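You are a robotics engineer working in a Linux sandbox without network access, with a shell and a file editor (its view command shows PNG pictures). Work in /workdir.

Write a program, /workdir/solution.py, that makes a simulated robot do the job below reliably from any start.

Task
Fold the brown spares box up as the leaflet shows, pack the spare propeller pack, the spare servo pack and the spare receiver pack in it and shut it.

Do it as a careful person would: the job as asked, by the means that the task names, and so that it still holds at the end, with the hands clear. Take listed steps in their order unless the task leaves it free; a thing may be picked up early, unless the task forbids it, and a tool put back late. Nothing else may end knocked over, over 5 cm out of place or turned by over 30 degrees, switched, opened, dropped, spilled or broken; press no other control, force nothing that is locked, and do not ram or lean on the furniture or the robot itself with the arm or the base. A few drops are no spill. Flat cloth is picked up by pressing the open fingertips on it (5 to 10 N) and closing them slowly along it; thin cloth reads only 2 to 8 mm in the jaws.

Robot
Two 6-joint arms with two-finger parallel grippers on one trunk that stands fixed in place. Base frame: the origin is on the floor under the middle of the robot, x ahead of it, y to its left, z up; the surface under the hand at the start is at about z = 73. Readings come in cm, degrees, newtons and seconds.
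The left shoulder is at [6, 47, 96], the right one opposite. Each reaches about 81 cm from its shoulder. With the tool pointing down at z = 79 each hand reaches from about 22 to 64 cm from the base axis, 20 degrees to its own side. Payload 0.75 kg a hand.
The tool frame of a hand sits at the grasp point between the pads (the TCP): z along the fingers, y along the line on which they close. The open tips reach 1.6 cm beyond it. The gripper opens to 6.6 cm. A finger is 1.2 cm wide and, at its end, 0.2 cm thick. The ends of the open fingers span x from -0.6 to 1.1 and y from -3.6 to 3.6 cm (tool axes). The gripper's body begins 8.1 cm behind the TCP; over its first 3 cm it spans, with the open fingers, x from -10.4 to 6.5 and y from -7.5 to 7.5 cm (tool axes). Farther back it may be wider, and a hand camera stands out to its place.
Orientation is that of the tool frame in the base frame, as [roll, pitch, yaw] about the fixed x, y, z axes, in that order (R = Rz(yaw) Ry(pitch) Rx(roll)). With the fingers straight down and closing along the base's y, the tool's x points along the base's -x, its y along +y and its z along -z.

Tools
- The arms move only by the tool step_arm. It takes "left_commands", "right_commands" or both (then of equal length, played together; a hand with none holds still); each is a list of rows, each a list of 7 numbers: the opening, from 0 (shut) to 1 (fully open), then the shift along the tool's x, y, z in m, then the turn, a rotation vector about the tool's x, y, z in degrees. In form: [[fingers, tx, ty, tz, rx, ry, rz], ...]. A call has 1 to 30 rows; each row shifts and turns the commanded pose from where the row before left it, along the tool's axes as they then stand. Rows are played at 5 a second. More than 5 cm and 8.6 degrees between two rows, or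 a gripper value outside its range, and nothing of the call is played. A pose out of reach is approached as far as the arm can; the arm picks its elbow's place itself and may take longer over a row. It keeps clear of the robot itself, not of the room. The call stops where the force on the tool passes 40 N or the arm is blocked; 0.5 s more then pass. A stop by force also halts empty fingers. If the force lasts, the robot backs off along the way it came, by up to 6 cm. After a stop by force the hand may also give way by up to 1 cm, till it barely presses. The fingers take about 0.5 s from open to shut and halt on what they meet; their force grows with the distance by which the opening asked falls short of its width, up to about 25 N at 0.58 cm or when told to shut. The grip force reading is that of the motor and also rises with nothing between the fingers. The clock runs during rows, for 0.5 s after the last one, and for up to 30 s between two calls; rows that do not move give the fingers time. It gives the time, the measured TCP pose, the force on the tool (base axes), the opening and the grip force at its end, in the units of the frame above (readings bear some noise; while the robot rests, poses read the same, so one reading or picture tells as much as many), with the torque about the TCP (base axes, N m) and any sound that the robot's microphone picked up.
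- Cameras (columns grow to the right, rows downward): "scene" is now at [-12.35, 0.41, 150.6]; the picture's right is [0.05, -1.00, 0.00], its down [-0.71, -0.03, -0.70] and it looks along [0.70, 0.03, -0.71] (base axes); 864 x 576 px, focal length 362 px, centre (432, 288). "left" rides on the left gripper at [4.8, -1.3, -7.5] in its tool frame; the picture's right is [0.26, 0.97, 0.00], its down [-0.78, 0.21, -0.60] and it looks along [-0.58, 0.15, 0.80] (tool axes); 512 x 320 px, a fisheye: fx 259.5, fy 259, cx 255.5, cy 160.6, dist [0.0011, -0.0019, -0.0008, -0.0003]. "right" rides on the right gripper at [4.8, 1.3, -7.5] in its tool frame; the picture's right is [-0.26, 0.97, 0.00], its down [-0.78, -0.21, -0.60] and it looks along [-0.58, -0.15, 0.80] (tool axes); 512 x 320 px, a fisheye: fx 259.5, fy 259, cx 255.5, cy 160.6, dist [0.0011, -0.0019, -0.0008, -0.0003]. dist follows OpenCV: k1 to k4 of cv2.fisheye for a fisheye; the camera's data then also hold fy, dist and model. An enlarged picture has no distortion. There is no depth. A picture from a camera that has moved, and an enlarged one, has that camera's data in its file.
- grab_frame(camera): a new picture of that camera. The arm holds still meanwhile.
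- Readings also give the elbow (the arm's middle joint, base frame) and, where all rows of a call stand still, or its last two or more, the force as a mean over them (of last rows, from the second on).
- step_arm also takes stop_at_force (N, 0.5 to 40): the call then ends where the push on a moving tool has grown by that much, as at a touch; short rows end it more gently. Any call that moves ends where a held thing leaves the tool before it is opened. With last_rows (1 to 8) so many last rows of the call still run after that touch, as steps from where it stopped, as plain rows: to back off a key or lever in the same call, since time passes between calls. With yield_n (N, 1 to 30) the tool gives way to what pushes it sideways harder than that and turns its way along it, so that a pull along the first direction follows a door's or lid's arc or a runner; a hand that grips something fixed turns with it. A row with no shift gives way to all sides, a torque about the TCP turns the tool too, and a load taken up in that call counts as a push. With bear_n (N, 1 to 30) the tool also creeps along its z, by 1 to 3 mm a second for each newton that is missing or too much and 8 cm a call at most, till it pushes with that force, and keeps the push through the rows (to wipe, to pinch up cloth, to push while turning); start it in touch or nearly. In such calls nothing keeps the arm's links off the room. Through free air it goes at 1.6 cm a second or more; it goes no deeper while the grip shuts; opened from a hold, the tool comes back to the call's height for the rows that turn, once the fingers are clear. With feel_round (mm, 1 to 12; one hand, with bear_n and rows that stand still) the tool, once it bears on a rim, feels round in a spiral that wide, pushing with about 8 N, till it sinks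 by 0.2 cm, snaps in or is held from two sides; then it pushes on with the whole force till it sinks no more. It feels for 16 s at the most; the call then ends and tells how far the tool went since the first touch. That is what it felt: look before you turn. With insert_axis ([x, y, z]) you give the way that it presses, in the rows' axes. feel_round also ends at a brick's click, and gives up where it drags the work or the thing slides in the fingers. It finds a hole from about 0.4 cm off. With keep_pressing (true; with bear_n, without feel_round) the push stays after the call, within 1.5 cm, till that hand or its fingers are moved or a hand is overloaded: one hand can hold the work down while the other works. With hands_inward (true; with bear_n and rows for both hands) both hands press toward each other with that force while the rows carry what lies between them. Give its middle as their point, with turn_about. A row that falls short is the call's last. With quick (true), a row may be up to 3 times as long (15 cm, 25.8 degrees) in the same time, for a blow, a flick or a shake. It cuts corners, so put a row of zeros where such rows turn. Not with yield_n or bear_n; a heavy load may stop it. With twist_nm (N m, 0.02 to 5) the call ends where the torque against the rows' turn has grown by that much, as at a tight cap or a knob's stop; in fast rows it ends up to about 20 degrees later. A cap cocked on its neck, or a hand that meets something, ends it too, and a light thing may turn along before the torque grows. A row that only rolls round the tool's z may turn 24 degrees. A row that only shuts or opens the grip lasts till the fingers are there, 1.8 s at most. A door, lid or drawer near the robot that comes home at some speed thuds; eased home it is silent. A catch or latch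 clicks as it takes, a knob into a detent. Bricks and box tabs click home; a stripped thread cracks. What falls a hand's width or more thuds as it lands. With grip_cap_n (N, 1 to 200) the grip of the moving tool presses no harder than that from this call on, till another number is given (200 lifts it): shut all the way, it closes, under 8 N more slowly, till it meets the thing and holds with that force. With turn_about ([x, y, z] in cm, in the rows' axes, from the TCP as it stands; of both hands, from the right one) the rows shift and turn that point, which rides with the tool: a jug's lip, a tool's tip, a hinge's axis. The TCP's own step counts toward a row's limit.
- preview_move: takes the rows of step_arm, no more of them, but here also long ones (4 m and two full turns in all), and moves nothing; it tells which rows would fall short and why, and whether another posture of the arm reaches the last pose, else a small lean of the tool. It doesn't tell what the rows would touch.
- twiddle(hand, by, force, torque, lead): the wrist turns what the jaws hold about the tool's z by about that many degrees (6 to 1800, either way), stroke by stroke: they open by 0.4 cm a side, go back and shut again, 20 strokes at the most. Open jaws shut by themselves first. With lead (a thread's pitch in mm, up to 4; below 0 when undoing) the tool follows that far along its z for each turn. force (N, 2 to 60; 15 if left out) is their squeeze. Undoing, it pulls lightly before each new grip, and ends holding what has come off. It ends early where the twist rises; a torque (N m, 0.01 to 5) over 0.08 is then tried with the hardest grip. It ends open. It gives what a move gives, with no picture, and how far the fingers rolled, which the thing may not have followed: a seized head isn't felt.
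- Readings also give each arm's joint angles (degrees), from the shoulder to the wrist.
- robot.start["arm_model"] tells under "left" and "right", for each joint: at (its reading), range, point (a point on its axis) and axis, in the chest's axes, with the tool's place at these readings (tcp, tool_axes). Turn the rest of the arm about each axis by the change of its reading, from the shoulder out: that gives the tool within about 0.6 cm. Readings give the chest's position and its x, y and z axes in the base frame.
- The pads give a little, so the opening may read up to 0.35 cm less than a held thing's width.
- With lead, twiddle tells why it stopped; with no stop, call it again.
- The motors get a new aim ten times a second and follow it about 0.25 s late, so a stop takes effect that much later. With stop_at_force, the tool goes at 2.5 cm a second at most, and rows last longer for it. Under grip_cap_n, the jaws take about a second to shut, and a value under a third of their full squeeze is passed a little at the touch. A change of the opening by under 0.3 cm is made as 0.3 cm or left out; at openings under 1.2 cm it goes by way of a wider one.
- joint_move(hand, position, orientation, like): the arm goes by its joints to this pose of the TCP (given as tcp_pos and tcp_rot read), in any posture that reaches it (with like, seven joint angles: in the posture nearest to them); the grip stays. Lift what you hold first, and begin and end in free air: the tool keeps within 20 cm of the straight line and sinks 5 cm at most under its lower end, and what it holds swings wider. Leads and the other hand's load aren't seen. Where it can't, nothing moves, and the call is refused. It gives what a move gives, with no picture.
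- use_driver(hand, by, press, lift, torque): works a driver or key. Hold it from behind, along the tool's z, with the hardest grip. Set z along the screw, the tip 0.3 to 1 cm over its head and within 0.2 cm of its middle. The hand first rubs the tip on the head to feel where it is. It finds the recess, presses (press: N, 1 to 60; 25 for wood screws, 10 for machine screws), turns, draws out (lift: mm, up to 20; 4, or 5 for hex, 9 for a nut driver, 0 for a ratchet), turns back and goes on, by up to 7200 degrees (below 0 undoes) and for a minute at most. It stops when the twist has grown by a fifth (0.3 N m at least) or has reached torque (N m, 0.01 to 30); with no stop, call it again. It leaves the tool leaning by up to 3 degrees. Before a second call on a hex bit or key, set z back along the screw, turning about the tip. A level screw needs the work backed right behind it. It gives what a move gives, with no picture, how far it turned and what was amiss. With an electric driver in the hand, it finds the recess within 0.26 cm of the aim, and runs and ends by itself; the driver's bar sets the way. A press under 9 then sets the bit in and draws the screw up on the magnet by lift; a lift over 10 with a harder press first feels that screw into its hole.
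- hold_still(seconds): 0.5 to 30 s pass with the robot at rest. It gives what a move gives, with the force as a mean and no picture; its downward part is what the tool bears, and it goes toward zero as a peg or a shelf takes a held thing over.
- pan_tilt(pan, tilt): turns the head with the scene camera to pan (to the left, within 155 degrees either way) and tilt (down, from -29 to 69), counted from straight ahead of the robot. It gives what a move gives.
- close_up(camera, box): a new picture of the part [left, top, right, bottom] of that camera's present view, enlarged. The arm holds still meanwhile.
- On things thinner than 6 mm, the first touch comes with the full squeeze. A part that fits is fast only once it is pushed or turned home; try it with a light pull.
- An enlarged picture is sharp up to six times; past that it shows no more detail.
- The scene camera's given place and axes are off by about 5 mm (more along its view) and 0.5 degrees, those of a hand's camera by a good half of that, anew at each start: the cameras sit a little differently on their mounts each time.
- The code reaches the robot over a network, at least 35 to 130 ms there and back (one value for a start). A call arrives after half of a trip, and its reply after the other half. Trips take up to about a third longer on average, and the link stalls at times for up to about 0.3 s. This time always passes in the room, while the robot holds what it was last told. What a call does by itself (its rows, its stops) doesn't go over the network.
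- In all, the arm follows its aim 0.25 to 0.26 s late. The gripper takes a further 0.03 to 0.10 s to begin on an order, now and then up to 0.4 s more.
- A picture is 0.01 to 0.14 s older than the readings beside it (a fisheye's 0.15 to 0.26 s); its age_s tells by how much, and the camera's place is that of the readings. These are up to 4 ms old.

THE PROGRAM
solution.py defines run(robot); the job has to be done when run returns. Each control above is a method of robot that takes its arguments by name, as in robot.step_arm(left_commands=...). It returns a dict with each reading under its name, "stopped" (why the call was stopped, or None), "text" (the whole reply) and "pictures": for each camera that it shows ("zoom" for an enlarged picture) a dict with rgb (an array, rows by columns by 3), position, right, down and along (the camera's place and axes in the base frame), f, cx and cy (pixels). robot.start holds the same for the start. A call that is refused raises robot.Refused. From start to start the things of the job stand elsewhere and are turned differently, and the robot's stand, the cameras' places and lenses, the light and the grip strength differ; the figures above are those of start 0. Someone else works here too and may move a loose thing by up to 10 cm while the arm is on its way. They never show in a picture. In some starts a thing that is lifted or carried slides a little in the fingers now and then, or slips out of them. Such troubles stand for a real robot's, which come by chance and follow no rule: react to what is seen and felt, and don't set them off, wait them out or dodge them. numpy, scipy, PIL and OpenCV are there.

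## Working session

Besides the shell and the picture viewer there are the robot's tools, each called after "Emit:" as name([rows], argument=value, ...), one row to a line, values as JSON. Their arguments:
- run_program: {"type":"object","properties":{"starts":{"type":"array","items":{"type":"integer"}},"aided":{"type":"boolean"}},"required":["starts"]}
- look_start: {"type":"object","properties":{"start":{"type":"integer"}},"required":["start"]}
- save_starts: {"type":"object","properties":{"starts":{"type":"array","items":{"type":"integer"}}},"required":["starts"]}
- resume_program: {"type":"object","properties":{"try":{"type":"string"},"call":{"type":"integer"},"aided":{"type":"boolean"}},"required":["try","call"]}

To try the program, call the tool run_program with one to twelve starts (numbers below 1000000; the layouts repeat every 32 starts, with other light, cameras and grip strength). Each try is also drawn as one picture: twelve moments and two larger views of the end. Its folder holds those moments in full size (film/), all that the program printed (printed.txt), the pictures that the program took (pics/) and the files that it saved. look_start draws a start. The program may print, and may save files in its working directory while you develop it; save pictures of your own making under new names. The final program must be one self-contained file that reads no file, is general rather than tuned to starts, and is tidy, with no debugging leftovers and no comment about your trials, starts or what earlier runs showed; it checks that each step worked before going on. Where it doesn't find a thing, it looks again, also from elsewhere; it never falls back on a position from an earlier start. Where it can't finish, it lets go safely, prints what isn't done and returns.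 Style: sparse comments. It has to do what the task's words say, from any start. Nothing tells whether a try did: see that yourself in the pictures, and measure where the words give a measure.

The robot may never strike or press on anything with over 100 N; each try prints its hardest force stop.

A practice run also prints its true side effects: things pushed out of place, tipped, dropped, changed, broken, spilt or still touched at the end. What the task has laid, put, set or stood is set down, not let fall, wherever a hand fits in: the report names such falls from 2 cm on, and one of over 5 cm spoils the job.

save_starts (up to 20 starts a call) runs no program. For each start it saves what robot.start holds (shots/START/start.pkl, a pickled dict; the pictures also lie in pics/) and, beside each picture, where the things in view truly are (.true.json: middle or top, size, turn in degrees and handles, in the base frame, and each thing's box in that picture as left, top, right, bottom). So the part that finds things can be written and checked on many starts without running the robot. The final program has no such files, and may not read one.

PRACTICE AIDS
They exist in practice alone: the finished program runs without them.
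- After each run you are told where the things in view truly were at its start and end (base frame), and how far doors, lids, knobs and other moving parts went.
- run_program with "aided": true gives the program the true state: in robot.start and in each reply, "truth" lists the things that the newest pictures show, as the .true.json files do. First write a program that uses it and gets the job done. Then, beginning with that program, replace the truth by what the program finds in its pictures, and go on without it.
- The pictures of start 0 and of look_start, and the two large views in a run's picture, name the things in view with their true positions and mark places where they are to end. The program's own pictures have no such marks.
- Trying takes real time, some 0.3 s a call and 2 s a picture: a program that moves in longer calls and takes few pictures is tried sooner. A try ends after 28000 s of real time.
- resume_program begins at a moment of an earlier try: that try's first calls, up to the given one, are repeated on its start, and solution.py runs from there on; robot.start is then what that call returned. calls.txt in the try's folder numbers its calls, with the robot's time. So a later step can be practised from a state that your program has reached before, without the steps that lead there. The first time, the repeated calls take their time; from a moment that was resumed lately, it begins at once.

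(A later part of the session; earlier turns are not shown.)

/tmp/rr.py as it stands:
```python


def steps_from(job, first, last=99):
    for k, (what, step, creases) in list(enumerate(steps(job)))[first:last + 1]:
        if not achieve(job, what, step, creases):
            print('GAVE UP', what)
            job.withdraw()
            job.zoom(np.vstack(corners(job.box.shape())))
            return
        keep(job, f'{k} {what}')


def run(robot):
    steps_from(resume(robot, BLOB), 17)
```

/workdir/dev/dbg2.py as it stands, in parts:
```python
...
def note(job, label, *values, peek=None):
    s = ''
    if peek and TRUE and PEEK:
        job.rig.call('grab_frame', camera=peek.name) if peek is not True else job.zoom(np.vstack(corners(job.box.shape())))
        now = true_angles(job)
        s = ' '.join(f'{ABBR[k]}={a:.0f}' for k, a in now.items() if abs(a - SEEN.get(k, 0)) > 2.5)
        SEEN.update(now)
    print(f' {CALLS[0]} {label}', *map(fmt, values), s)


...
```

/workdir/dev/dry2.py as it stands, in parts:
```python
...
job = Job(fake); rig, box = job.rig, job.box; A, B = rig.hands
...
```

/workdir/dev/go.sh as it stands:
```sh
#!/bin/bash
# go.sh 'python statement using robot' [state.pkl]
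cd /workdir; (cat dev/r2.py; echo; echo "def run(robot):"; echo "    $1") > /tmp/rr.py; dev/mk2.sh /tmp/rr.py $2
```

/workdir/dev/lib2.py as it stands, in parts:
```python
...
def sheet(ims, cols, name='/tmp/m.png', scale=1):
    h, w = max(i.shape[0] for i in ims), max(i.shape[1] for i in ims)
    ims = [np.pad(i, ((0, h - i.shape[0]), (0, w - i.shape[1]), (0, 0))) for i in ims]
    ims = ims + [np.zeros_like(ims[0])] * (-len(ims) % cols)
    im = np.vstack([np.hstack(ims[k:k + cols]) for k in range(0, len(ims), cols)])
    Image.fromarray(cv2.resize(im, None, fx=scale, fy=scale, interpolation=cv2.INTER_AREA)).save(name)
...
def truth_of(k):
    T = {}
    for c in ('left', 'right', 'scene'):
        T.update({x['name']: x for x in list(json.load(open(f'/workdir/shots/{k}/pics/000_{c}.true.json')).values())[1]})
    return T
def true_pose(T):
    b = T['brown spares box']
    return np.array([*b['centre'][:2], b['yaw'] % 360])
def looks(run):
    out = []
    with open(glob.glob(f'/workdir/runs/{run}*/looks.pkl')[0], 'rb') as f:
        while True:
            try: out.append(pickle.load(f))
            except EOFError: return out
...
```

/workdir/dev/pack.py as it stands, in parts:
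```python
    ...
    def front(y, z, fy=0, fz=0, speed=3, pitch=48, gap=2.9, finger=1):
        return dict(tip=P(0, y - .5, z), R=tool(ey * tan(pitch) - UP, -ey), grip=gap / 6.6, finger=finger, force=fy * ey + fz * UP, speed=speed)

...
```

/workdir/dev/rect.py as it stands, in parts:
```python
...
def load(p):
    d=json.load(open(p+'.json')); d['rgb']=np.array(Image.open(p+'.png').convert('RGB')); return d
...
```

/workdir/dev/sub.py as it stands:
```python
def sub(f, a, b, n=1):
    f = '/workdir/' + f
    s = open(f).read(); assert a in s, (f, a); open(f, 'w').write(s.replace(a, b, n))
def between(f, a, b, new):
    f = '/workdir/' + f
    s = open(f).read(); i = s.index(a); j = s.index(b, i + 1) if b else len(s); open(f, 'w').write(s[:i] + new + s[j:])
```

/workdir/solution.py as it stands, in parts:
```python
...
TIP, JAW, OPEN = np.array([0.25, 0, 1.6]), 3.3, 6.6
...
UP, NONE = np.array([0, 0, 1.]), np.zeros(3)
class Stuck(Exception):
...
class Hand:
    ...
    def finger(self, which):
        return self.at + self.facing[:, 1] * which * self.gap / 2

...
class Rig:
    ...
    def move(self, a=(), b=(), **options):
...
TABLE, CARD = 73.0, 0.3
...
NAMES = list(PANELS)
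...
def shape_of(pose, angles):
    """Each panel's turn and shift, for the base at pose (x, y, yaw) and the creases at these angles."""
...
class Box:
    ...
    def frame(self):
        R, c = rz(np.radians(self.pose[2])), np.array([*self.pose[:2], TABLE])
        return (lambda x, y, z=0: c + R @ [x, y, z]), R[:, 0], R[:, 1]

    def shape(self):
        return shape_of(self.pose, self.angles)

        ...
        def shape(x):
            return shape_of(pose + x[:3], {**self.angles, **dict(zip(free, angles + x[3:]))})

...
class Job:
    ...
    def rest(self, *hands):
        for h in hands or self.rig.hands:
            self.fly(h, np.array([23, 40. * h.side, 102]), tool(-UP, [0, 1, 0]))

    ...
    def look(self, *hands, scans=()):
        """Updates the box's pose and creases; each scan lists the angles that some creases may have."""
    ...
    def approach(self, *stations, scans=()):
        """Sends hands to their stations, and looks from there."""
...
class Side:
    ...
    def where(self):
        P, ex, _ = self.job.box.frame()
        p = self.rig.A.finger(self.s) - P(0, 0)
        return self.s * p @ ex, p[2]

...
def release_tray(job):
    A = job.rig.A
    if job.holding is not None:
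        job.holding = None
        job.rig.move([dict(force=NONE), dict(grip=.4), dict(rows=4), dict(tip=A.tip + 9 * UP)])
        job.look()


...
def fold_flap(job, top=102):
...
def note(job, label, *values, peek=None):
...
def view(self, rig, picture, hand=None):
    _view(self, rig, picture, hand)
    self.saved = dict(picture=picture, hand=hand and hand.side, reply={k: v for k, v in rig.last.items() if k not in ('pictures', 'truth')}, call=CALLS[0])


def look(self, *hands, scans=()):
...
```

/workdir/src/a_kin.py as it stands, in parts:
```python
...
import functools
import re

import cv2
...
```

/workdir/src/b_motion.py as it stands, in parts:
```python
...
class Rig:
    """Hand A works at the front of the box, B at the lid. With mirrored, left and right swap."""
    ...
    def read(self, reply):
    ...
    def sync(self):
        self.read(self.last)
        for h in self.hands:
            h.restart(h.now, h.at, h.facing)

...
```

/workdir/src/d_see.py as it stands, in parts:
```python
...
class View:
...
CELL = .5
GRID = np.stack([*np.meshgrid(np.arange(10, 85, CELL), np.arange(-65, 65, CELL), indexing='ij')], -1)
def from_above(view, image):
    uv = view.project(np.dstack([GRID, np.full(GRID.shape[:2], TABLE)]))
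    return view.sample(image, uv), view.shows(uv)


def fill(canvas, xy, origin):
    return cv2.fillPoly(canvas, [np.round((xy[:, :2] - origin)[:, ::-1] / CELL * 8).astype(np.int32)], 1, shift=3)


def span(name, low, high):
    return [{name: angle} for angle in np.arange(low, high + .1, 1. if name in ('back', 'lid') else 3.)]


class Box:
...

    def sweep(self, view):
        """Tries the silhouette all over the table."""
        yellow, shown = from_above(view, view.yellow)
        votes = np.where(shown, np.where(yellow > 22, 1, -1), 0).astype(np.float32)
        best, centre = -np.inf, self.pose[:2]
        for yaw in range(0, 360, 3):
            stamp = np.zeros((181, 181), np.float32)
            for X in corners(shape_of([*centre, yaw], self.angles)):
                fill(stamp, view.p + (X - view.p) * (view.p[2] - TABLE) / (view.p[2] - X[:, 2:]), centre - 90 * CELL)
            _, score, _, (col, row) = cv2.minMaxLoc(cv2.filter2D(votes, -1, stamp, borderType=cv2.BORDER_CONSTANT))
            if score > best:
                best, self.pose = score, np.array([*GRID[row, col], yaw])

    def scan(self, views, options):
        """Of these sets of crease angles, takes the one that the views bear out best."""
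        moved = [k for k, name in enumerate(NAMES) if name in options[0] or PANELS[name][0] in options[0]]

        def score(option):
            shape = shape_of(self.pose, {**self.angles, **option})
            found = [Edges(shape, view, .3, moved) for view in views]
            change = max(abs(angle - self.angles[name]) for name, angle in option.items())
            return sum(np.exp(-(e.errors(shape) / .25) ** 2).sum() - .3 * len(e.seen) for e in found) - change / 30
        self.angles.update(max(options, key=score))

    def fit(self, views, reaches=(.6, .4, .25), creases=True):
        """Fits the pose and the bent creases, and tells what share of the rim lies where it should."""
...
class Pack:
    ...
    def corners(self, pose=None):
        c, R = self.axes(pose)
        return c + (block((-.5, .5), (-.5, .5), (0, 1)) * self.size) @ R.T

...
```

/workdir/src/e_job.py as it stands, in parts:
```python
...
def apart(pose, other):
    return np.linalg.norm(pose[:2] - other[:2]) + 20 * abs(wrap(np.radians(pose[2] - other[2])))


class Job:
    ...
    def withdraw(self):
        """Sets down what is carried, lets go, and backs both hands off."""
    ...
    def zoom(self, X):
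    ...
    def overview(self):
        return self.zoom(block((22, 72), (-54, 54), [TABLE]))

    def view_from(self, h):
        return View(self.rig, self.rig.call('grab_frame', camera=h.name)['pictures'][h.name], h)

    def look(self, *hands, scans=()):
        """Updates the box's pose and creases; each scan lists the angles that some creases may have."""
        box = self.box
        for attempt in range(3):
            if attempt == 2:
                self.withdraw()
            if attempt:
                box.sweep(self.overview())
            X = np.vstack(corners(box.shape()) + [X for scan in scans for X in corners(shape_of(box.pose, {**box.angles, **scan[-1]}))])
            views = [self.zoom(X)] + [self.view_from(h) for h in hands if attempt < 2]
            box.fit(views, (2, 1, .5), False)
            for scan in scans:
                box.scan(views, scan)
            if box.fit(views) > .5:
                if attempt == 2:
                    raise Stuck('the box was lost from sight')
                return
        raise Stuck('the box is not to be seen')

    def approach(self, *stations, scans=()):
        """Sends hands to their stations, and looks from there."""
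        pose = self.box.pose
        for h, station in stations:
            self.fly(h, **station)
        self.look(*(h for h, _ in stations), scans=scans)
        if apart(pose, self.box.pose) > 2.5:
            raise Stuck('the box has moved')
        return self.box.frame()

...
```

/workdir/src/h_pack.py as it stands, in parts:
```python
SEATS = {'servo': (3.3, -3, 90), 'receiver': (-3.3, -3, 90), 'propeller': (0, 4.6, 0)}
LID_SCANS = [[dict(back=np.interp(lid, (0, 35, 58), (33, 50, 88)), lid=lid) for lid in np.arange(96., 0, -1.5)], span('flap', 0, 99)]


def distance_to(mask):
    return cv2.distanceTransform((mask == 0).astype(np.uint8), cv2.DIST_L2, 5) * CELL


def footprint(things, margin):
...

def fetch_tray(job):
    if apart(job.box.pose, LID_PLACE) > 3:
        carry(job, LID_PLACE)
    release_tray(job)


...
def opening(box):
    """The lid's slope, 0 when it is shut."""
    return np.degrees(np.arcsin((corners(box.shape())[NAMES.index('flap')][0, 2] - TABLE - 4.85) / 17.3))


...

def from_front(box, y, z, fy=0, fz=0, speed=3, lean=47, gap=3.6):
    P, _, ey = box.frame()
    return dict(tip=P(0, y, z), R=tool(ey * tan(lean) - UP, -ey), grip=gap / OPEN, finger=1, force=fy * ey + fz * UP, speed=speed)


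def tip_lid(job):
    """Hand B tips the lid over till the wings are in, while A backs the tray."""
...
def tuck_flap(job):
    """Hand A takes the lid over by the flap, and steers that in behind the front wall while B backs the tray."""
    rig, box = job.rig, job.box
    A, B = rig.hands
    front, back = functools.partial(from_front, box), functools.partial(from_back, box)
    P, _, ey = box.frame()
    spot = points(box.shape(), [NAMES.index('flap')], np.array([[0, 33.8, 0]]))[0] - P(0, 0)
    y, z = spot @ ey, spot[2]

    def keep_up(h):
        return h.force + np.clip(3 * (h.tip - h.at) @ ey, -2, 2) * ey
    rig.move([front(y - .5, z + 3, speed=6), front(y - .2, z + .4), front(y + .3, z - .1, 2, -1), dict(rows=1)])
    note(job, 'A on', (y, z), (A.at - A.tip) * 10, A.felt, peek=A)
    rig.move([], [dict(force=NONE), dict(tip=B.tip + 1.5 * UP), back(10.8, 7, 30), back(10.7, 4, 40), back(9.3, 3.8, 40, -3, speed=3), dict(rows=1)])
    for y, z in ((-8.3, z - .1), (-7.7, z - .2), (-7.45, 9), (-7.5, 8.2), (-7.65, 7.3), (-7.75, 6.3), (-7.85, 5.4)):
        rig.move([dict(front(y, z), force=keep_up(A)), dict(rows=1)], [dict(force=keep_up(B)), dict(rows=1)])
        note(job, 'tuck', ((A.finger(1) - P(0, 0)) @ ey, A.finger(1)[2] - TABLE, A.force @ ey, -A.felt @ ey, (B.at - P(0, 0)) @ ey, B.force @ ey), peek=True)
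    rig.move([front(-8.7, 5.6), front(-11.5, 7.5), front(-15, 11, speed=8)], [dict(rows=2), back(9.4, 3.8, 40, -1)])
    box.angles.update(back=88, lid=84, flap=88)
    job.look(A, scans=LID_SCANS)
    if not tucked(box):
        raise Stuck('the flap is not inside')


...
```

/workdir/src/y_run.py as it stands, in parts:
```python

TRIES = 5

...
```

Emit:
resume_program(try="075_start1", call=478, aided=true)

```text
start 1: the program ran to its end; ended at 864 s after 47 calls; force stops 0; side effects: none; picture: runs/077_start1/film.png
truly, at the start (base frame, cm): brown spares box middle [43.8, 7.8, 73.1], turned -174.0 degrees; spare propeller pack middle [42.7, -34.8, 73.9], turned -165.0 degrees; brown spares box inside top [43.8, 7.6, 73.3], turned -174.0 degrees; spare servo pack middle [37.0, 32.9, 74.0], turned 39.0 degrees; spare receiver pack middle [47.3, 41.4, 74.0], turned 45.0 degrees; brown spares box inner wall middle [42.1, 24.6, 73.1], turned to 0.0 degrees (shut 90.0, open 0.0); brown spares box wall top middle [42.4, 22.0, 73.1], turned to -0.0 degrees (shut 90.0, open 0.0); brown spares box front wall middle [42.6, 19.3, 73.1], turned to -0.0 degrees (shut 90.0, open 0.0); brown spares box left front ear middle [53.6, 20.6, 73.1], turned to -0.0 degrees (shut 90.0, open 0.0); brown spares box right front ear middle [31.7, 18.4, 73.1], turned to -0.0 degrees (shut 90.0, open 0.0); brown spares box right back ear middle [34.0, -4.7, 73.1], turned to 0.0 degrees (shut 90.0, open 0.0); brown spares box left side middle [54.8, 8.9, 73.1], turned to 0.0 degrees (shut 90.0, open 0.0); brown spares box right side middle [32.8, 6.7, 73.1], turned to 0.0 degrees (shut 90.0, open 0.0); brown spares box right lid wing middle [36.1, -15.9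, 73.1], turned to 0.0 degrees (shut 90.0, open 0.0); brown spares box back wall middle [44.9, -3.7, 73.1], turned to -0.0 degrees (shut 90.0, open 0.0); brown spares box lid middle [46.0, -14.6, 73.1], turned to 0.0 degrees (shut 90.0, open 0.0)
truly, at the end (base frame, cm): brown spares box middle [37.4, 6.8, 73.1], turned 172.0 degrees; spare propeller pack middle [36.5, 2.3, 74.2], turned -8.0 degrees; brown spares box inside top [37.3, 6.6, 73.3], turned 172.0 degrees; spare servo pack middle [34.2, 10.4, 74.3], turned 82.0 degrees; spare receiver pack middle [40.8, 9.2, 74.3], turned 82.0 degrees; brown spares box wall top middle [38.6, 15.6, 77.9], turned to 79.5 degrees (shut 90.0, open 0.0); brown spares box front wall middle [38.6, 15.9, 75.5], turned to 89.5 degrees (shut 90.0, open 0.0); brown spares box lid flap middle [36.0, -3.1, 94.9], turned to 62.5 degrees (shut 90.0, open 0.0); brown spares box inner wall middle [38.5, 15.2, 75.7], turned to 99.5 degrees (shut 90.0, open 0.0); brown spares box lid middle [35.7, -5.0, 85.4], turned to 42.2 degrees (shut 90.0, open 0.0); brown spares box right lid wing middle [27.8, -2.1, 85.7], turned to 87.6 degrees (shut 90.0, open 0.0); brown spares box right side middle [28.8, 8.0, 75.5], turned to 90.1 degrees (shut 90.0, open 0.0)
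truly, parts that move: brown spares box inner wall turns from 90 (shut) to 0 (open) degrees: 0 at the start, 0 to 99.5 on the way, 99.5 at the end; brown spares box wall top turns from 90 (shut) to 0 (open) degrees: -0 at the start, -0 to 79.5 on the way, 79.5 at the end; brown spares box front wall turns from 90 (shut) to 0 (open) degrees: -0 at the start, -0 to 89.5 on the way, 89.5 at the end; brown spares box left front ear turns from 90 (shut) to 0 (open) degrees: -0 at the start, -0 to -0 on the way, -0 at the end; brown spares box right front ear turns from 90 (shut) to 0 (open) degrees: -0 at the start, -0 to 89.6 on the way, 89.6 at the end; brown spares box right back ear turns from 90 (shut) to 0 (open) degrees: 0 at the start, 0 to 91.3 on the way, 91.2 at the end; brown spares box left side turns from 90 (shut) to 0 (open) degrees: 0 at the start, 0 to 90.2 on the way, 90.2 at the end; brown spares box right side turns from 90 (shut) to 0 (open) degrees: 0 at the start, 0 to 90.1 on the way, 90.1 at the end
 483 look 36.7,3.8,172 e[0 0.2 0.3] q0.77 rs=90 ls=90 fw=90 top=80 iw=100 rbe=91 lbe=91 bw=31 rw=88(-32) lw=88(-2) flap=53
 489 look 36.8,3.8,172 e[-0 0.1 0.4] q0.74 bw=91 lid=66(+2) flap=53(-3)
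 489 opening 22.19 [-2.4 -6 2.8] 
 491 A on [-9.3 10.3] [-1.8 -1.7 -0.6] [-2.9 4.5 2.9] flap=60
 494 tuck [-8.4 10.1 1.2 4.4 9.2 -2.7] rfe=90 lid=66 flap=73
 496 tuck [-8 10 1.5 5.6 9.2 -2.4] flap=85
 498 tuck [-7.6 9 2.4 4.9 9.2 -2] flap=102
 500 tuck [-7.6 8.2 2.8 3.1 9.1 -1.6] lid=67 flap=105
 502 tuck [-7.5 7.5 2.9 1.7 9.1 -1] lid=69 flap=110
 504 tuck [-7.6 6.5 2.5 0.7 9.1 -0.5] lid=73
 506 tuck [-7.9 5.5 2.2 3.5 9.1 0.1] lid=77 flap=107
 521 look 14.9,-62.9,71 e[-23 -70 -101] q0.02 rfe=90 bw=50(+38) lid=42(+54) flap=62(-38)
shut the lid: the box is not to be seen
GAVE UP shut the lid
```

```bash
cd /workdir
ls runs/077_start1/pics/*.png | tail -7 | tr '\n' ' '; cat > /tmp/w.py <<'EOF'
exec(open('/workdir/dev/lib2.py').read())
L = looks('077')[-1]
import json
fs = sorted(glob.glob('/workdir/runs/077_start1/pics/*zoom.png'))
ims = []
for f in fs[-6:]:
    pic = json.load(open(f[:-3] + 'json')); pic = {k: np.array(v) if isinstance(v, list) else v for k, v in pic.items()}; pic['rgb'] = np.array(Image.open(f).convert('RGB'))
    rig = Rig(None, L['views'][0]['reply']); rig.head, rig.A.fix, rig.B.fix = L['fix']; rig.sync()
    v = View(rig, pic)
    im = pic['rgb'].copy()
    ims.append(cv2.resize(im, (600, 400)))
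    if f in (fs[-6], fs[-3]):
        ims.append(cv2.resize(np.dstack([(v.yellow > 22) * 255, (v.yellow > 12) * 255, v.hidden * 255]).astype(np.uint8), (600, 400)))
sheet(ims[:2] + ims[2:3] + ims[4:6], 3)
EOF
python3 /tmp/w.py
```

```text
runs/077_start1/pics/566_left.png runs/077_start1/pics/567_zoom.png runs/077_start1/pics/569_zoom.png runs/077_start1/pics/570_left.png runs/077_start1/pics/578_zoom.png runs/077_start1/pics/579_zoom.png runs/077_start1/pics/583_zoom.png 
```

View /tmp/m.png

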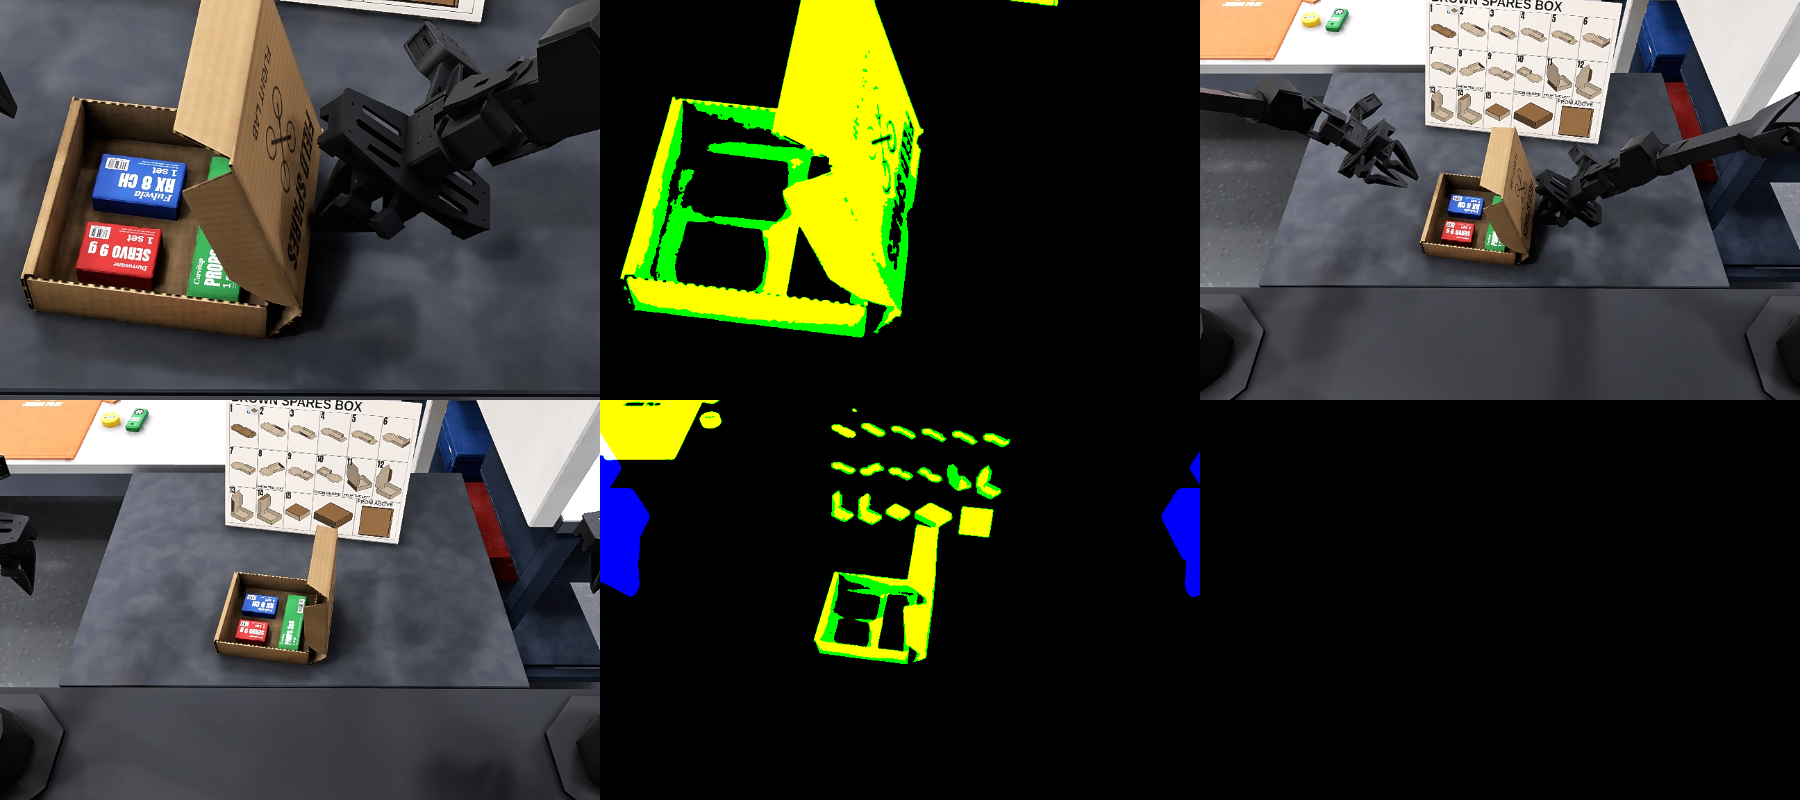

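```bash
cd /workdir && cat > /tmp/w.py <<'EOF'
exec(open('/workdir/dev/lib2.py').read())
out = []
for k in range(32):
    s = pickle.load(open(f'shots/{k}/start.pkl', 'rb')); rig = Rig(None, s)
    v = View(rig, s['pictures']['scene']); y, shown = from_above(v, v.yellow)
    m = shown & (GRID[..., 0] > 30) & (GRID[..., 0] < 58) & (abs(GRID[..., 1]) < 35)
    t = y[m & (y < 20)]; out.append(f'{np.median(t):.0f}/{np.percentile(t, 90):.0f}/{np.median(y[m & (y > 22)]):.0f}')
print(' '.join(out))
EOF
python3 /tmp/w.py
```

```text
-5/-1/54 -11/0/42 2/5/51 -3/2/48 -1/1/49 -13/-8/39 -4/-2/45 1/4/58 3/5/52 -2/4/50 -4/-2/42 -9/-0/44 -3/4/50 -13/0/42 -5/-1/47 3/6/57 -2/0/50 -25/-15/32 -3/0/56 -18/-6/40 -7/1/47 6/9/60 -3/1/47 -11/-5/49 -5/1/41 -8/1/46 -8/1/44 -11/-7/45 -0/4/51 -2/1/51 -9/-3/45 -18/-2/34
```

```bash
cd /workdir && cat > /tmp/e6.py <<'EOF'
exec(open('/workdir/dev/sub.py').read())
f = 'src/d_see.py'
between(f, "    def sweep(self, view):", "    def scan(self", '''    def sweep(self, view, options=({},), turn=180):
        """Tries the silhouette all over the table, turned by up to so much and with each set of crease angles."""
        yellow, shown = from_above(view, view.yellow)
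        desk = (abs(GRID - [44, 0]) < [20, 38]).all(2)
        votes = np.where(shown, np.where(yellow > np.percentile(yellow[desk], 20) + 22, 1, -.6), -.2).astype(np.float32)
        best, centre, angles = -np.inf, self.pose[:2], self.angles
        for yaw, option in itertools.product(self.pose[2] + np.arange(-turn, turn, 3), options):
            stamp = np.zeros((181, 181), np.float32)
            for X in corners(shape_of([*centre, yaw], {**angles, **option})):
                fill(stamp, view.p + (X - view.p) * (view.p[2] - TABLE) / (view.p[2] - X[:, 2:]), centre - 90 * CELL)
            _, score, _, (col, row) = cv2.minMaxLoc(cv2.filter2D(votes, -1, stamp, borderType=cv2.BORDER_CONSTANT), desk.astype(np.uint8))
            if score > best:
                best, self.pose, self.angles = score, np.array([*GRID[row, col], yaw]), {**angles, **option}

''')
sub('src/a_kin.py', 'import re\n', 'import itertools\nimport re\n')
f = 'src/e_job.py'
between(f, "        box = self.box\n        for attempt in range(3):", "    def approach", '''        box = self.box
        pose, angles = box.pose, dict(box.angles)
        for attempt in range(3):
            if attempt == 2:
                self.withdraw()
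            if attempt:
                box.sweep(self.overview(), scans[0][::len(scans[0]) // 9 + 1] if scans else [{}], 42)
            X = np.vstack([X for option in [{}] + [scan[k] for scan in scans for k in (0, len(scan) // 2, -1)]
                           for X in corners(shape_of(box.pose, {**box.angles, **option}))])
            views = [self.zoom(X)] + [self.view_from(h) for h in hands if attempt < 2]
            box.fit(views, (2, 1, .5), False)
            for scan in scans:
                box.scan(views, scan)
            if box.fit(views) > .5:
                if attempt == 2:
                    raise Stuck('the box was lost from sight')
                return
            box.pose, box.angles = pose, dict(angles)
        raise Stuck('the box is not to be seen')

''')
f = 'src/h_pack.py'
between(f, "LID_SCANS = ", "\n\n\ndef distance_to", '''LID_SCANS = [[dict(back=back, lid=whole - back) for whole in np.arange(28, 114, 1.5) for back in np.interp(whole, (33, 92), (33, 50)) + np.array([-5, 0, 5])] +
             [dict(back=88., lid=lid) for lid in np.arange(70, 96, 1.5)], span('flap', 0, 99)]''')
between(f, "    for y, z in ((-8.3, z - .1)", "        note(job, 'tuck'", '''    for y, z, gap in ((-8.3, z - .1, 3.6), (-7.7, z - .2, 3.6), (-7.5, 9, 3.6), (-7.6, 8.2, 3.5), (-7.7, 7.3, 3.3), (-7.8, 6.3, 2.9), (-7.9, 5.45, 2.4), (-8.1, 5.4, 1.5)):
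        rig.move([dict(front(y, z, gap=gap), force=keep_up(A)), dict(rows=1)], [dict(force=keep_up(B)), dict(rows=1)])
''')
sub(f, "rig.move([front(-8.7, 5.6), front(-11.5, 7.5), front(-15, 11, speed=8)]", "rig.move([front(-8.7, 5.6, gap=1.5), front(-11.5, 7.5, gap=1.5), front(-15, 11, speed=8)]")
EOF
python3 /tmp/e6.py; cat > /tmp/w.py <<'EOF'
exec(open('/workdir/dev/lib2.py').read().replace('[a-d]', '[a-y]'))
errs = []
for k in range(32):
    s = pickle.load(open(f'shots/{k}/start.pkl', 'rb')); rig = Rig(None, s)
    b = Box(); b.sweep(View(rig, s['pictures']['scene'])); errs.append(apart(b.pose, true_pose(truth_of(k))))
print(np.round(errs, 1))
L = looks('077')[-1]
fs = sorted(glob.glob('/workdir/runs/077_start1/pics/*zoom.png'))
def V(f):
    pic = json.load(open(f[:-3] + 'json')); pic = {k: np.array(v) if isinstance(v, list) else v for k, v in pic.items()}; pic['rgb'] = np.array(Image.open(f).convert('RGB'))
    rig = Rig(None, L['views'][0]['reply']); rig.head, rig.A.fix, rig.B.fix = L['fix']; rig.sync()
    return View(rig, pic)
b = Box(); b.pose, b.angles = L['before']['pose'], dict(L['before']['angles']); b.angles['wing', 1] = 88; b.locked = {'front', 'top', 'inner'}
v = V(fs[-3]); t = time.time(); b.sweep(v, LID_SCANS[0][::len(LID_SCANS[0]) // 9 + 1], 42); print(b.pose, b.angles['back'], b.angles['lid'], time.time() - t)
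b.fit([v], (2, 1, .5), False); t = time.time()
for sc in LID_SCANS: b.scan([v], sc)
print(time.time() - t, b.fit([v]), b.pose, b.angles['back'], b.angles['lid'], b.angles['flap'], L['true_pose'])
EOF
python3 /tmp/w.py
dev/go.sh 'steps_from(resume(robot, BLOB), 17)' runs/075_start1/state_478.pkl; sed -i 's/^TRIES = 5/TRIES = 2/; s/SEEN.get(k, 0)) > 2.5/SEEN.get(k, 0)) > .7/' solution.py
```

```text
[0.1 0.8 1.2 1.4 0.4 0.6 0.5 1.1 1.5 1.3 1.3 0.6 0.6 0.9 1.9 1.1 0.8 2.1 1.3 1.5 1.8 1.2 1.1 2.1 1.5 1.8 0.9 1.7 1.1 0.6 1.3 1. ]
[ 37.5    7.5  172.38] 45.0 49.0 4.3833794593811035
2.5947794914245605 0.7323420074349443 [ 37.49   7.   172.2 ] 48.89070731697058 42.74229300165729 66.7213361738543 [ 37.4   6.8 172. ]
```

Emit:
resume_program(try="075_start1", call=478, aided=true)

```text
start 1: the program ran to its end; ended at 882 s after 55 calls; force stops 1, the hardest at 40 N; side effects: none; picture: runs/078_start1/film.png
truly, at the start (base frame, cm): brown spares box middle [43.8, 7.8, 73.1], turned -174.0 degrees; spare propeller pack middle [42.7, -34.8, 73.9], turned -165.0 degrees; brown spares box inside top [43.8, 7.6, 73.3], turned -174.0 degrees; spare servo pack middle [37.0, 32.9, 74.0], turned 39.0 degrees; spare receiver pack middle [47.3, 41.4, 74.0], turned 45.0 degrees; brown spares box inner wall middle [42.1, 24.6, 73.1], turned to 0.0 degrees (shut 90.0, open 0.0); brown spares box wall top middle [42.4, 22.0, 73.1], turned to -0.0 degrees (shut 90.0, open 0.0); brown spares box front wall middle [42.6, 19.3, 73.1], turned to -0.0 degrees (shut 90.0, open 0.0); brown spares box left front ear middle [53.6, 20.6, 73.1], turned to -0.0 degrees (shut 90.0, open 0.0); brown spares box right front ear middle [31.7, 18.4, 73.1], turned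 to -0.0 degrees (shut 90.0, open 0.0); brown spares box right back ear middle [34.0, -4.7, 73.1], turned to 0.0 degrees (shut 90.0, open 0.0); brown spares box left side middle [54.8, 8.9, 73.1], turned to 0.0 degrees (shut 90.0, open 0.0); brown spares box right side middle [32.8, 6.7, 73.1], turned to 0.0 degrees (shut 90.0, open 0.0); brown spares box right lid wing middle [36.1, -15.9, 73.1], turned to 0.0 degrees (shut 90.0, open 0.0); brown spares box back wall middle [44.9, -3.7, 73.1], turned to -0.0 degrees (shut 90.0, open 0.0); brown spares box lid middle [46.0, -14.6, 73.1], turned to 0.0 degrees (shut 90.0, open 0.0)
truly, at the end (base frame, cm): brown spares box middle [37.7, 5.1, 73.1], turned 172.0 degrees; brown spares box inside top [37.6, 5.0, 73.3], turned 172.0 degrees; brown spares box lid flap middle [39.0, 14.7, 78.2], turned to 27.2 degrees (shut 90.0, open 0.0); brown spares box wall top middle [38.9, 13.9, 77.9], turned to 88.6 degrees (shut 90.0, open 0.0); brown spares box front wall middle [38.9, 14.2, 75.5], turned to 89.4 degrees (shut 90.0, open 0.0); brown spares box inner wall middle [38.8, 13.5, 75.6], turned to 90.6 degrees (shut 90.0, open 0.0); brown spares box right lid wing middle [29.4, 6.0, 76.6], turned to 87.8 degrees (shut 90.0, open 0.0); brown spares box right side middle [29.1, 6.3, 75.5], turned to 90.1 degrees (shut 90.0, open 0.0)
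truly, parts that move: brown spares box inner wall turns from 90 (shut) to 0 (open) degrees: 0 at the start, 0 to 99.5 on the way, 90.6 at the end; brown spares box wall top turns from 90 (shut) to 0 (open) degrees: -0 at the start, -0 to 88.6 on the way, 88.6 at the end; brown spares box front wall turns from 90 (shut) to 0 (open) degrees: -0 at the start, -0 to 89.5 on the way, 89.4 at the end; brown spares box left front ear turns from 90 (shut) to 0 (open) degrees: -0 at the start, -0 to -0 on the way, -0 at the end; brown spares box right front ear turns from 90 (shut) to 0 (open) degrees: -0 at the start, -0 to 89.6 on the way, 89.6 at the end; brown spares box right back ear turns from 90 (shut) to 0 (open) degrees: 0 at the start, 0 to 91.3 on the way, 90.1 at the end; brown spares box left side turns from 90 (shut) to 0 (open) degrees: 0 at the start, 0 to 90.2 on the way, 90.2 at the end; brown spares box right side turns from 90 (shut) to 0 (open) degrees: 0 at the start, 0 to 90.1 on the way, 90.1 at the end
 483 look 36.7,3.8,172 e[0 0.2 0.3] q0.77 rs=90 ls=90 fw=90 top=80 iw=100 rbe=91 lbe=91 bw=31 rw=88(-31) lw=88(-2) flap=53
 489 look 36.8,3.8,173 e[0.1 0.1 0.5] q0.72 bw=91 lid=67
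 489 opening 21.80 [-3.1 -7 3] 
 491 A on [-9.3 10.1] [-2.5 -0.8 -0.6] [-3.6 4.8 2.6] flap=59
 494 tuck [-8.5 10 1.4 4.9 9.1 -2.5] bw=90 lid=66 flap=74
 496 tuck [-8 9.8 1.9 5.6 9.1 -2] flap=87
 498 tuck [-7.7 9 2.7 5.8 9.1 -1.4] flap=101
 500 tuck [-7.7 8.3 3.1 2.4 9.1 -0.8] lid=67 flap=103
 502 tuck [-7.6 7.6 3.2 2.1 9.1 -0.2] rfe=90 lid=72 flap=108
 504 tuck [-7.9 6.3 3 0.6 9.2 0.3] bw=88 lid=78 flap=105
 506 tuck [-8 5.4 3 3 9.3 0.5] lid=84 flap=104
  >>507 stopped in row 3 (left hand): the held thing left the tool; the commanded pose is now the measured one
 509 tuck [-7.6 5.5 3.3 -0.2 9.3 0.6] lid=86 flap=126
 515 look 37.3,7.2,173 e[-0.1 0.2 -0.3] q0.80 rfe=90 bw=87 lid=78 flap=72
shut the lid: the flap is not inside
 523 look 37.3,7.1,173 e[-0.1 0.1 -0.4] q0.79 bw=87 lid=78 flap=72
  >>527 stopped in row 9 (left hand): the force on the tool passed its limit at 40 N (the readings are from after the 
shut the lid: stopped in row 9 (left hand): the force on the tool passed its limit at 40 N (the readings are from after the stop); the commanded pose is now the measured one
GAVE UP shut the lid
```

```bash
cd /workdir
cat > /tmp/e7.py <<'EOF'
exec(open('/workdir/dev/sub.py').read())
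f = 'src/h_pack.py'
sub(f, "lean=47, gap=3.6):", "lean=47, gap=3.6, finger=1):")
sub(f, "grip=gap / OPEN, finger=1, force=fy * ey + fz * UP, speed=speed)\n\n\ndef tip_lid", "grip=gap / OPEN, finger=finger, force=fy * ey + fz * UP, speed=speed)\n\n\ndef tip_lid")
sub(f, ", (-7.9, 5.45, 2.4), (-8.1, 5.4, 1.5)):", ", (-7.9, 5.45, 2.5)):")
between(f, "    rig.move([front(-8.7, 5.6, gap=1.5)", "", '''    rig.move([front(-6.2, 7.2, 0, -1, lean=lean, gap=gap, finger=-1) for lean, gap in ((38, 2.7), (27, 3.2), (15, 4.5))], [back(9.35, 3.8, 40, -1)])
    box.angles.update(back=88, lid=84, flap=88)
    job.look(A, scans=[LID_SCANS[0][-18:], LID_SCANS[1]])
    if not tucked(box):
        raise Stuck('the flap is not inside')


def tucked(box):
    P, _, ey = box.frame()
    edge = corners(box.shape())[NAMES.index('flap')][1] - P(0, 0)
    return edge @ ey > -8.9 and edge[2] < 5.8


def lift_lid(job):
    """Hooks a flap that has stayed outside, and lets the lid spring open."""
    front = functools.partial(from_front, job.box, lean=60, gap=OPEN, speed=6)
    job.approach((job.rig.A, front(-16, 9)))
    job.rig.move([front(-14, 2.4), front(-9.5, 2.4), front(-9.4, 7), front(-8, 12), front(-7, 15), front(-15, 16)])
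    job.rest()
    job.look(scans=LID_SCANS)


def shut_lid(job):
    rig, box = job.rig, job.box
    front, back = functools.partial(from_front, box, lean=15, gap=4.5, finger=-1), functools.partial(from_back, box)
    if tucked(box):
        job.approach((rig.A, front(-6.3, 14)), (rig.B, back(13, 11, 40)))
        rig.move([front(-6.3, 9, speed=6)], [back(10.7, 4, 40), back(9.4, 3.8, 40, -1, speed=3)])
    else:
        if opening(box) < 30 and box.angles['back'] > 70:
            lift_lid(job)
        fetch_tray(job)
        fold_flap(job)
        release_tray(job)
        tip_lid(job)
        tuck_flap(job)
    rig.move([front(-6.3, 5.1, 0, -3), dict(rows=2), front(-6.3, 5.1, 0, -6), dict(rows=3)])
    note(job, 'down', rig.A.felt, rig.A.finger(-1)[2] - TABLE, peek=True)
    rig.move([dict(force=NONE), front(-6.5, 8), front(-11, 15, speed=10)], [dict(force=NONE), back(12, 4, 40), back(16, 12, 40)])
    box.angles.update(back=88, lid=92, flap=85)
    job.rest()
    job.look(scans=LID_SCANS)
    if not tucked(box) or opening(box) > 2.5:
        raise Stuck('the lid does not stay down')
''')
sub(f, "        fetch_tray(job)\n        fold_flap(job)\n        release_tray(job)\n", "        fetch_tray(job)\n")
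EOF
python3 /tmp/e7.py; python3 dev/dry2.py 37,3.5,172 'box.angles.update({("side",1):89,("side",-1):89,("front ear",1):90,("front ear",-1):90,("back ear",1):90,("back ear",-1):90,"front":90,"top":80,"inner":99,"back":33,"lid":2,("wing",1):88,("wing",-1):88,"flap":53});job.rest();shut_lid(job);lift_lid(job)'
dev/go.sh 'steps_from(resume(robot, BLOB), 17)' runs/075_start1/state_478.pkl; sed -i 's/^TRIES = 5/TRIES = 2/; s/SEEN.get(k, 0)) > 2.5/SEEN.get(k, 0)) > .7/' solution.py
```

```text
job.rest() | 
shut_lid(job) | m:low 3.7 m:card 0.1
lift_lid(job) | m:low 3.2
```

Emit:
resume_program(try="075_start1", call=478, aided=true)

```text
start 1: the program ran to its end; ended at 909 s after 76 calls; force stops 0; side effects: none; picture: runs/079_start1/film.png
truly, at the start (base frame, cm): brown spares box middle [43.8, 7.8, 73.1], turned -174.0 degrees; spare propeller pack middle [42.7, -34.8, 73.9], turned -165.0 degrees; brown spares box inside top [43.8, 7.6, 73.3], turned -174.0 degrees; spare servo pack middle [37.0, 32.9, 74.0], turned 39.0 degrees; spare receiver pack middle [47.3, 41.4, 74.0], turned 45.0 degrees; brown spares box inner wall middle [42.1, 24.6, 73.1], turned to 0.0 degrees (shut 90.0, open 0.0); brown spares box wall top middle [42.4, 22.0, 73.1], turned to -0.0 degrees (shut 90.0, open 0.0); brown spares box front wall middle [42.6, 19.3, 73.1], turned to -0.0 degrees (shut 90.0, open 0.0); brown spares box left front ear middle [53.6, 20.6, 73.1], turned to -0.0 degrees (shut 90.0, open 0.0); brown spares box right front ear middle [31.7, 18.4, 73.1], turned to -0.0 degrees (shut 90.0, open 0.0); brown spares box right back ear middle [34.0, -4.7, 73.1], turned to 0.0 degrees (shut 90.0, open 0.0); brown spares box left side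 middle [54.8, 8.9, 73.1], turned to 0.0 degrees (shut 90.0, open 0.0); brown spares box right side middle [32.8, 6.7, 73.1], turned to 0.0 degrees (shut 90.0, open 0.0); brown spares box right lid wing middle [36.1, -15.9, 73.1], turned to 0.0 degrees (shut 90.0, open 0.0); brown spares box back wall middle [44.9, -3.7, 73.1], turned to -0.0 degrees (shut 90.0, open 0.0); brown spares box lid middle [46.0, -14.6, 73.1], turned to 0.0 degrees (shut 90.0, open 0.0)
truly, at the end (base frame, cm): brown spares box middle [37.0, 4.9, 73.1], turned 173.0 degrees; brown spares box inside top [36.9, 4.7, 73.3], turned 173.0 degrees; brown spares box right front ear middle [32.4, 14.4, 75.5], turned to 89.6 degrees (shut 90.0, open 0.0); brown spares box wall top middle [38.1, 13.6, 77.9], turned to 79.5 degrees (shut 90.0, open 0.0); brown spares box lid flap middle [38.0, 12.8, 78.2], turned to 90.5 degrees (shut 90.0, open 0.0); brown spares box front wall middle [38.1, 14.0, 75.5], turned to 89.5 degrees (shut 90.0, open 0.0); brown spares box inner wall middle [38.0, 13.3, 75.7], turned to 99.5 degrees (shut 90.0, open 0.0); brown spares box right lid wing middle [28.7, 5.6, 77.2], turned to 87.9 degrees (shut 90.0, open 0.0); brown spares box right side middle [28.4, 6.0, 75.5], turned to 90.1 degrees (shut 90.0, open 0.0)
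truly, parts that move: brown spares box inner wall turns from 90 (shut) to 0 (open) degrees: 0 at the start, 0 to 99.5 on the way, 99.5 at the end; brown spares box wall top turns from 90 (shut) to 0 (open) degrees: -0 at the start, -0 to 79.5 on the way, 79.5 at the end; brown spares box front wall turns from 90 (shut) to 0 (open) degrees: -0 at the start, -0 to 89.5 on the way, 89.5 at the end; brown spares box left front ear turns from 90 (shut) to 0 (open) degrees: -0 at the start, -0 to -0 on the way, -0 at the end; brown spares box right front ear turns from 90 (shut) to 0 (open) degrees: -0 at the start, -0 to 89.6 on the way, 89.6 at the end; brown spares box right back ear turns from 90 (shut) to 0 (open) degrees: 0 at the start, 0 to 91.3 on the way, 89.4 at the end; brown spares box left side turns from 90 (shut) to 0 (open) degrees: 0 at the start, 0 to 90.2 on the way, 90.2 at the end; brown spares box right side turns from 90 (shut) to 0 (open) degrees: 0 at the start, 0 to 90.1 on the way, 90.1 at the end
 483 look 36.7,3.8,172 e[0 0.2 0.3] q0.77 rs=90 ls=90 fw=90 top=80 iw=100 rbe=91 lbe=91 bw=31 rw=88(-31) lw=88(-2) flap=53
 489 look 36.8,3.8,173 e[0 0.1 0.6] q0.73 bw=91 lid=66(+2)
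 489 opening 22.11 [-3 -6 1.7] 
 491 A on [-9.3 10.2] [-1.2 -1.3 -0.1] [-2.3 3.3 2.6] lid=67 flap=59
 494 tuck [-8.5 10.1 1.2 5.1 9.2 -2.7] rfe=90 lid=66 flap=72
 496 tuck [-8.1 9.9 1.6 4.7 9.2 -2.4] flap=83
 498 tuck [-7.6 9 2.8 4.9 9.2 -2] flap=101
 500 tuck [-7.6 8.3 3 1.9 9.1 -1.7] lid=67 flap=104
 502 tuck [-7.6 7.6 2.9 2 9.2 -1.2] lid=71 flap=107
 504 tuck [-7.7 6.5 2.8 2.1 9.2 -0.8] bw=89 lid=77 flap=109
  >>505 stopped in row 3 (left hand): the held thing left the tool; the commanded pose is now the measured one
 507 tuck [-7.9 5.3 2.6 1.7 9.3 -0.5] bw=90 lid=82 flap=110
 510 look 36.8,4.2,173 e[-0 0.2 0.2] q0.74 rfe=90 bw=88 lid=85 flap=92(-18)
shut the lid: the flap is not inside
 518 look 36.9,5.1,173 e[-0.1 0.1 -0.2] q0.78 bw=87 lid=86 flap=90(-18)
 525 look 36.9,5.1,173 e[-0.1 0.1 -0.2] q0.77 bw=87 lid=86 lw=88(+2) flap=90(-21)
 536 look 37.0,5.0,173 e[0 0.1 -0] q0.75 lid=86
 536 opening 7.22 [-3.4 -5 1.1] 
 539 look 37.1,5.0,173 e[0.1 0.1 -0] q0.78 lid=86
 539 opening 7.09 [4.7 6 -2.2] 
 542 look 37.0,5.0,173 e[0 0.1 -0] q0.77 lid=86
 542 opening 7.24 [3.4 7 -2.8] 
 545 look 37.0,5.0,173 e[0 0.1 -0] q0.81 lid=86
 545 opening 7.18 [4.9 6 -2.2] 
shut the lid: the lid does not come down
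GAVE UP shut the lid
```

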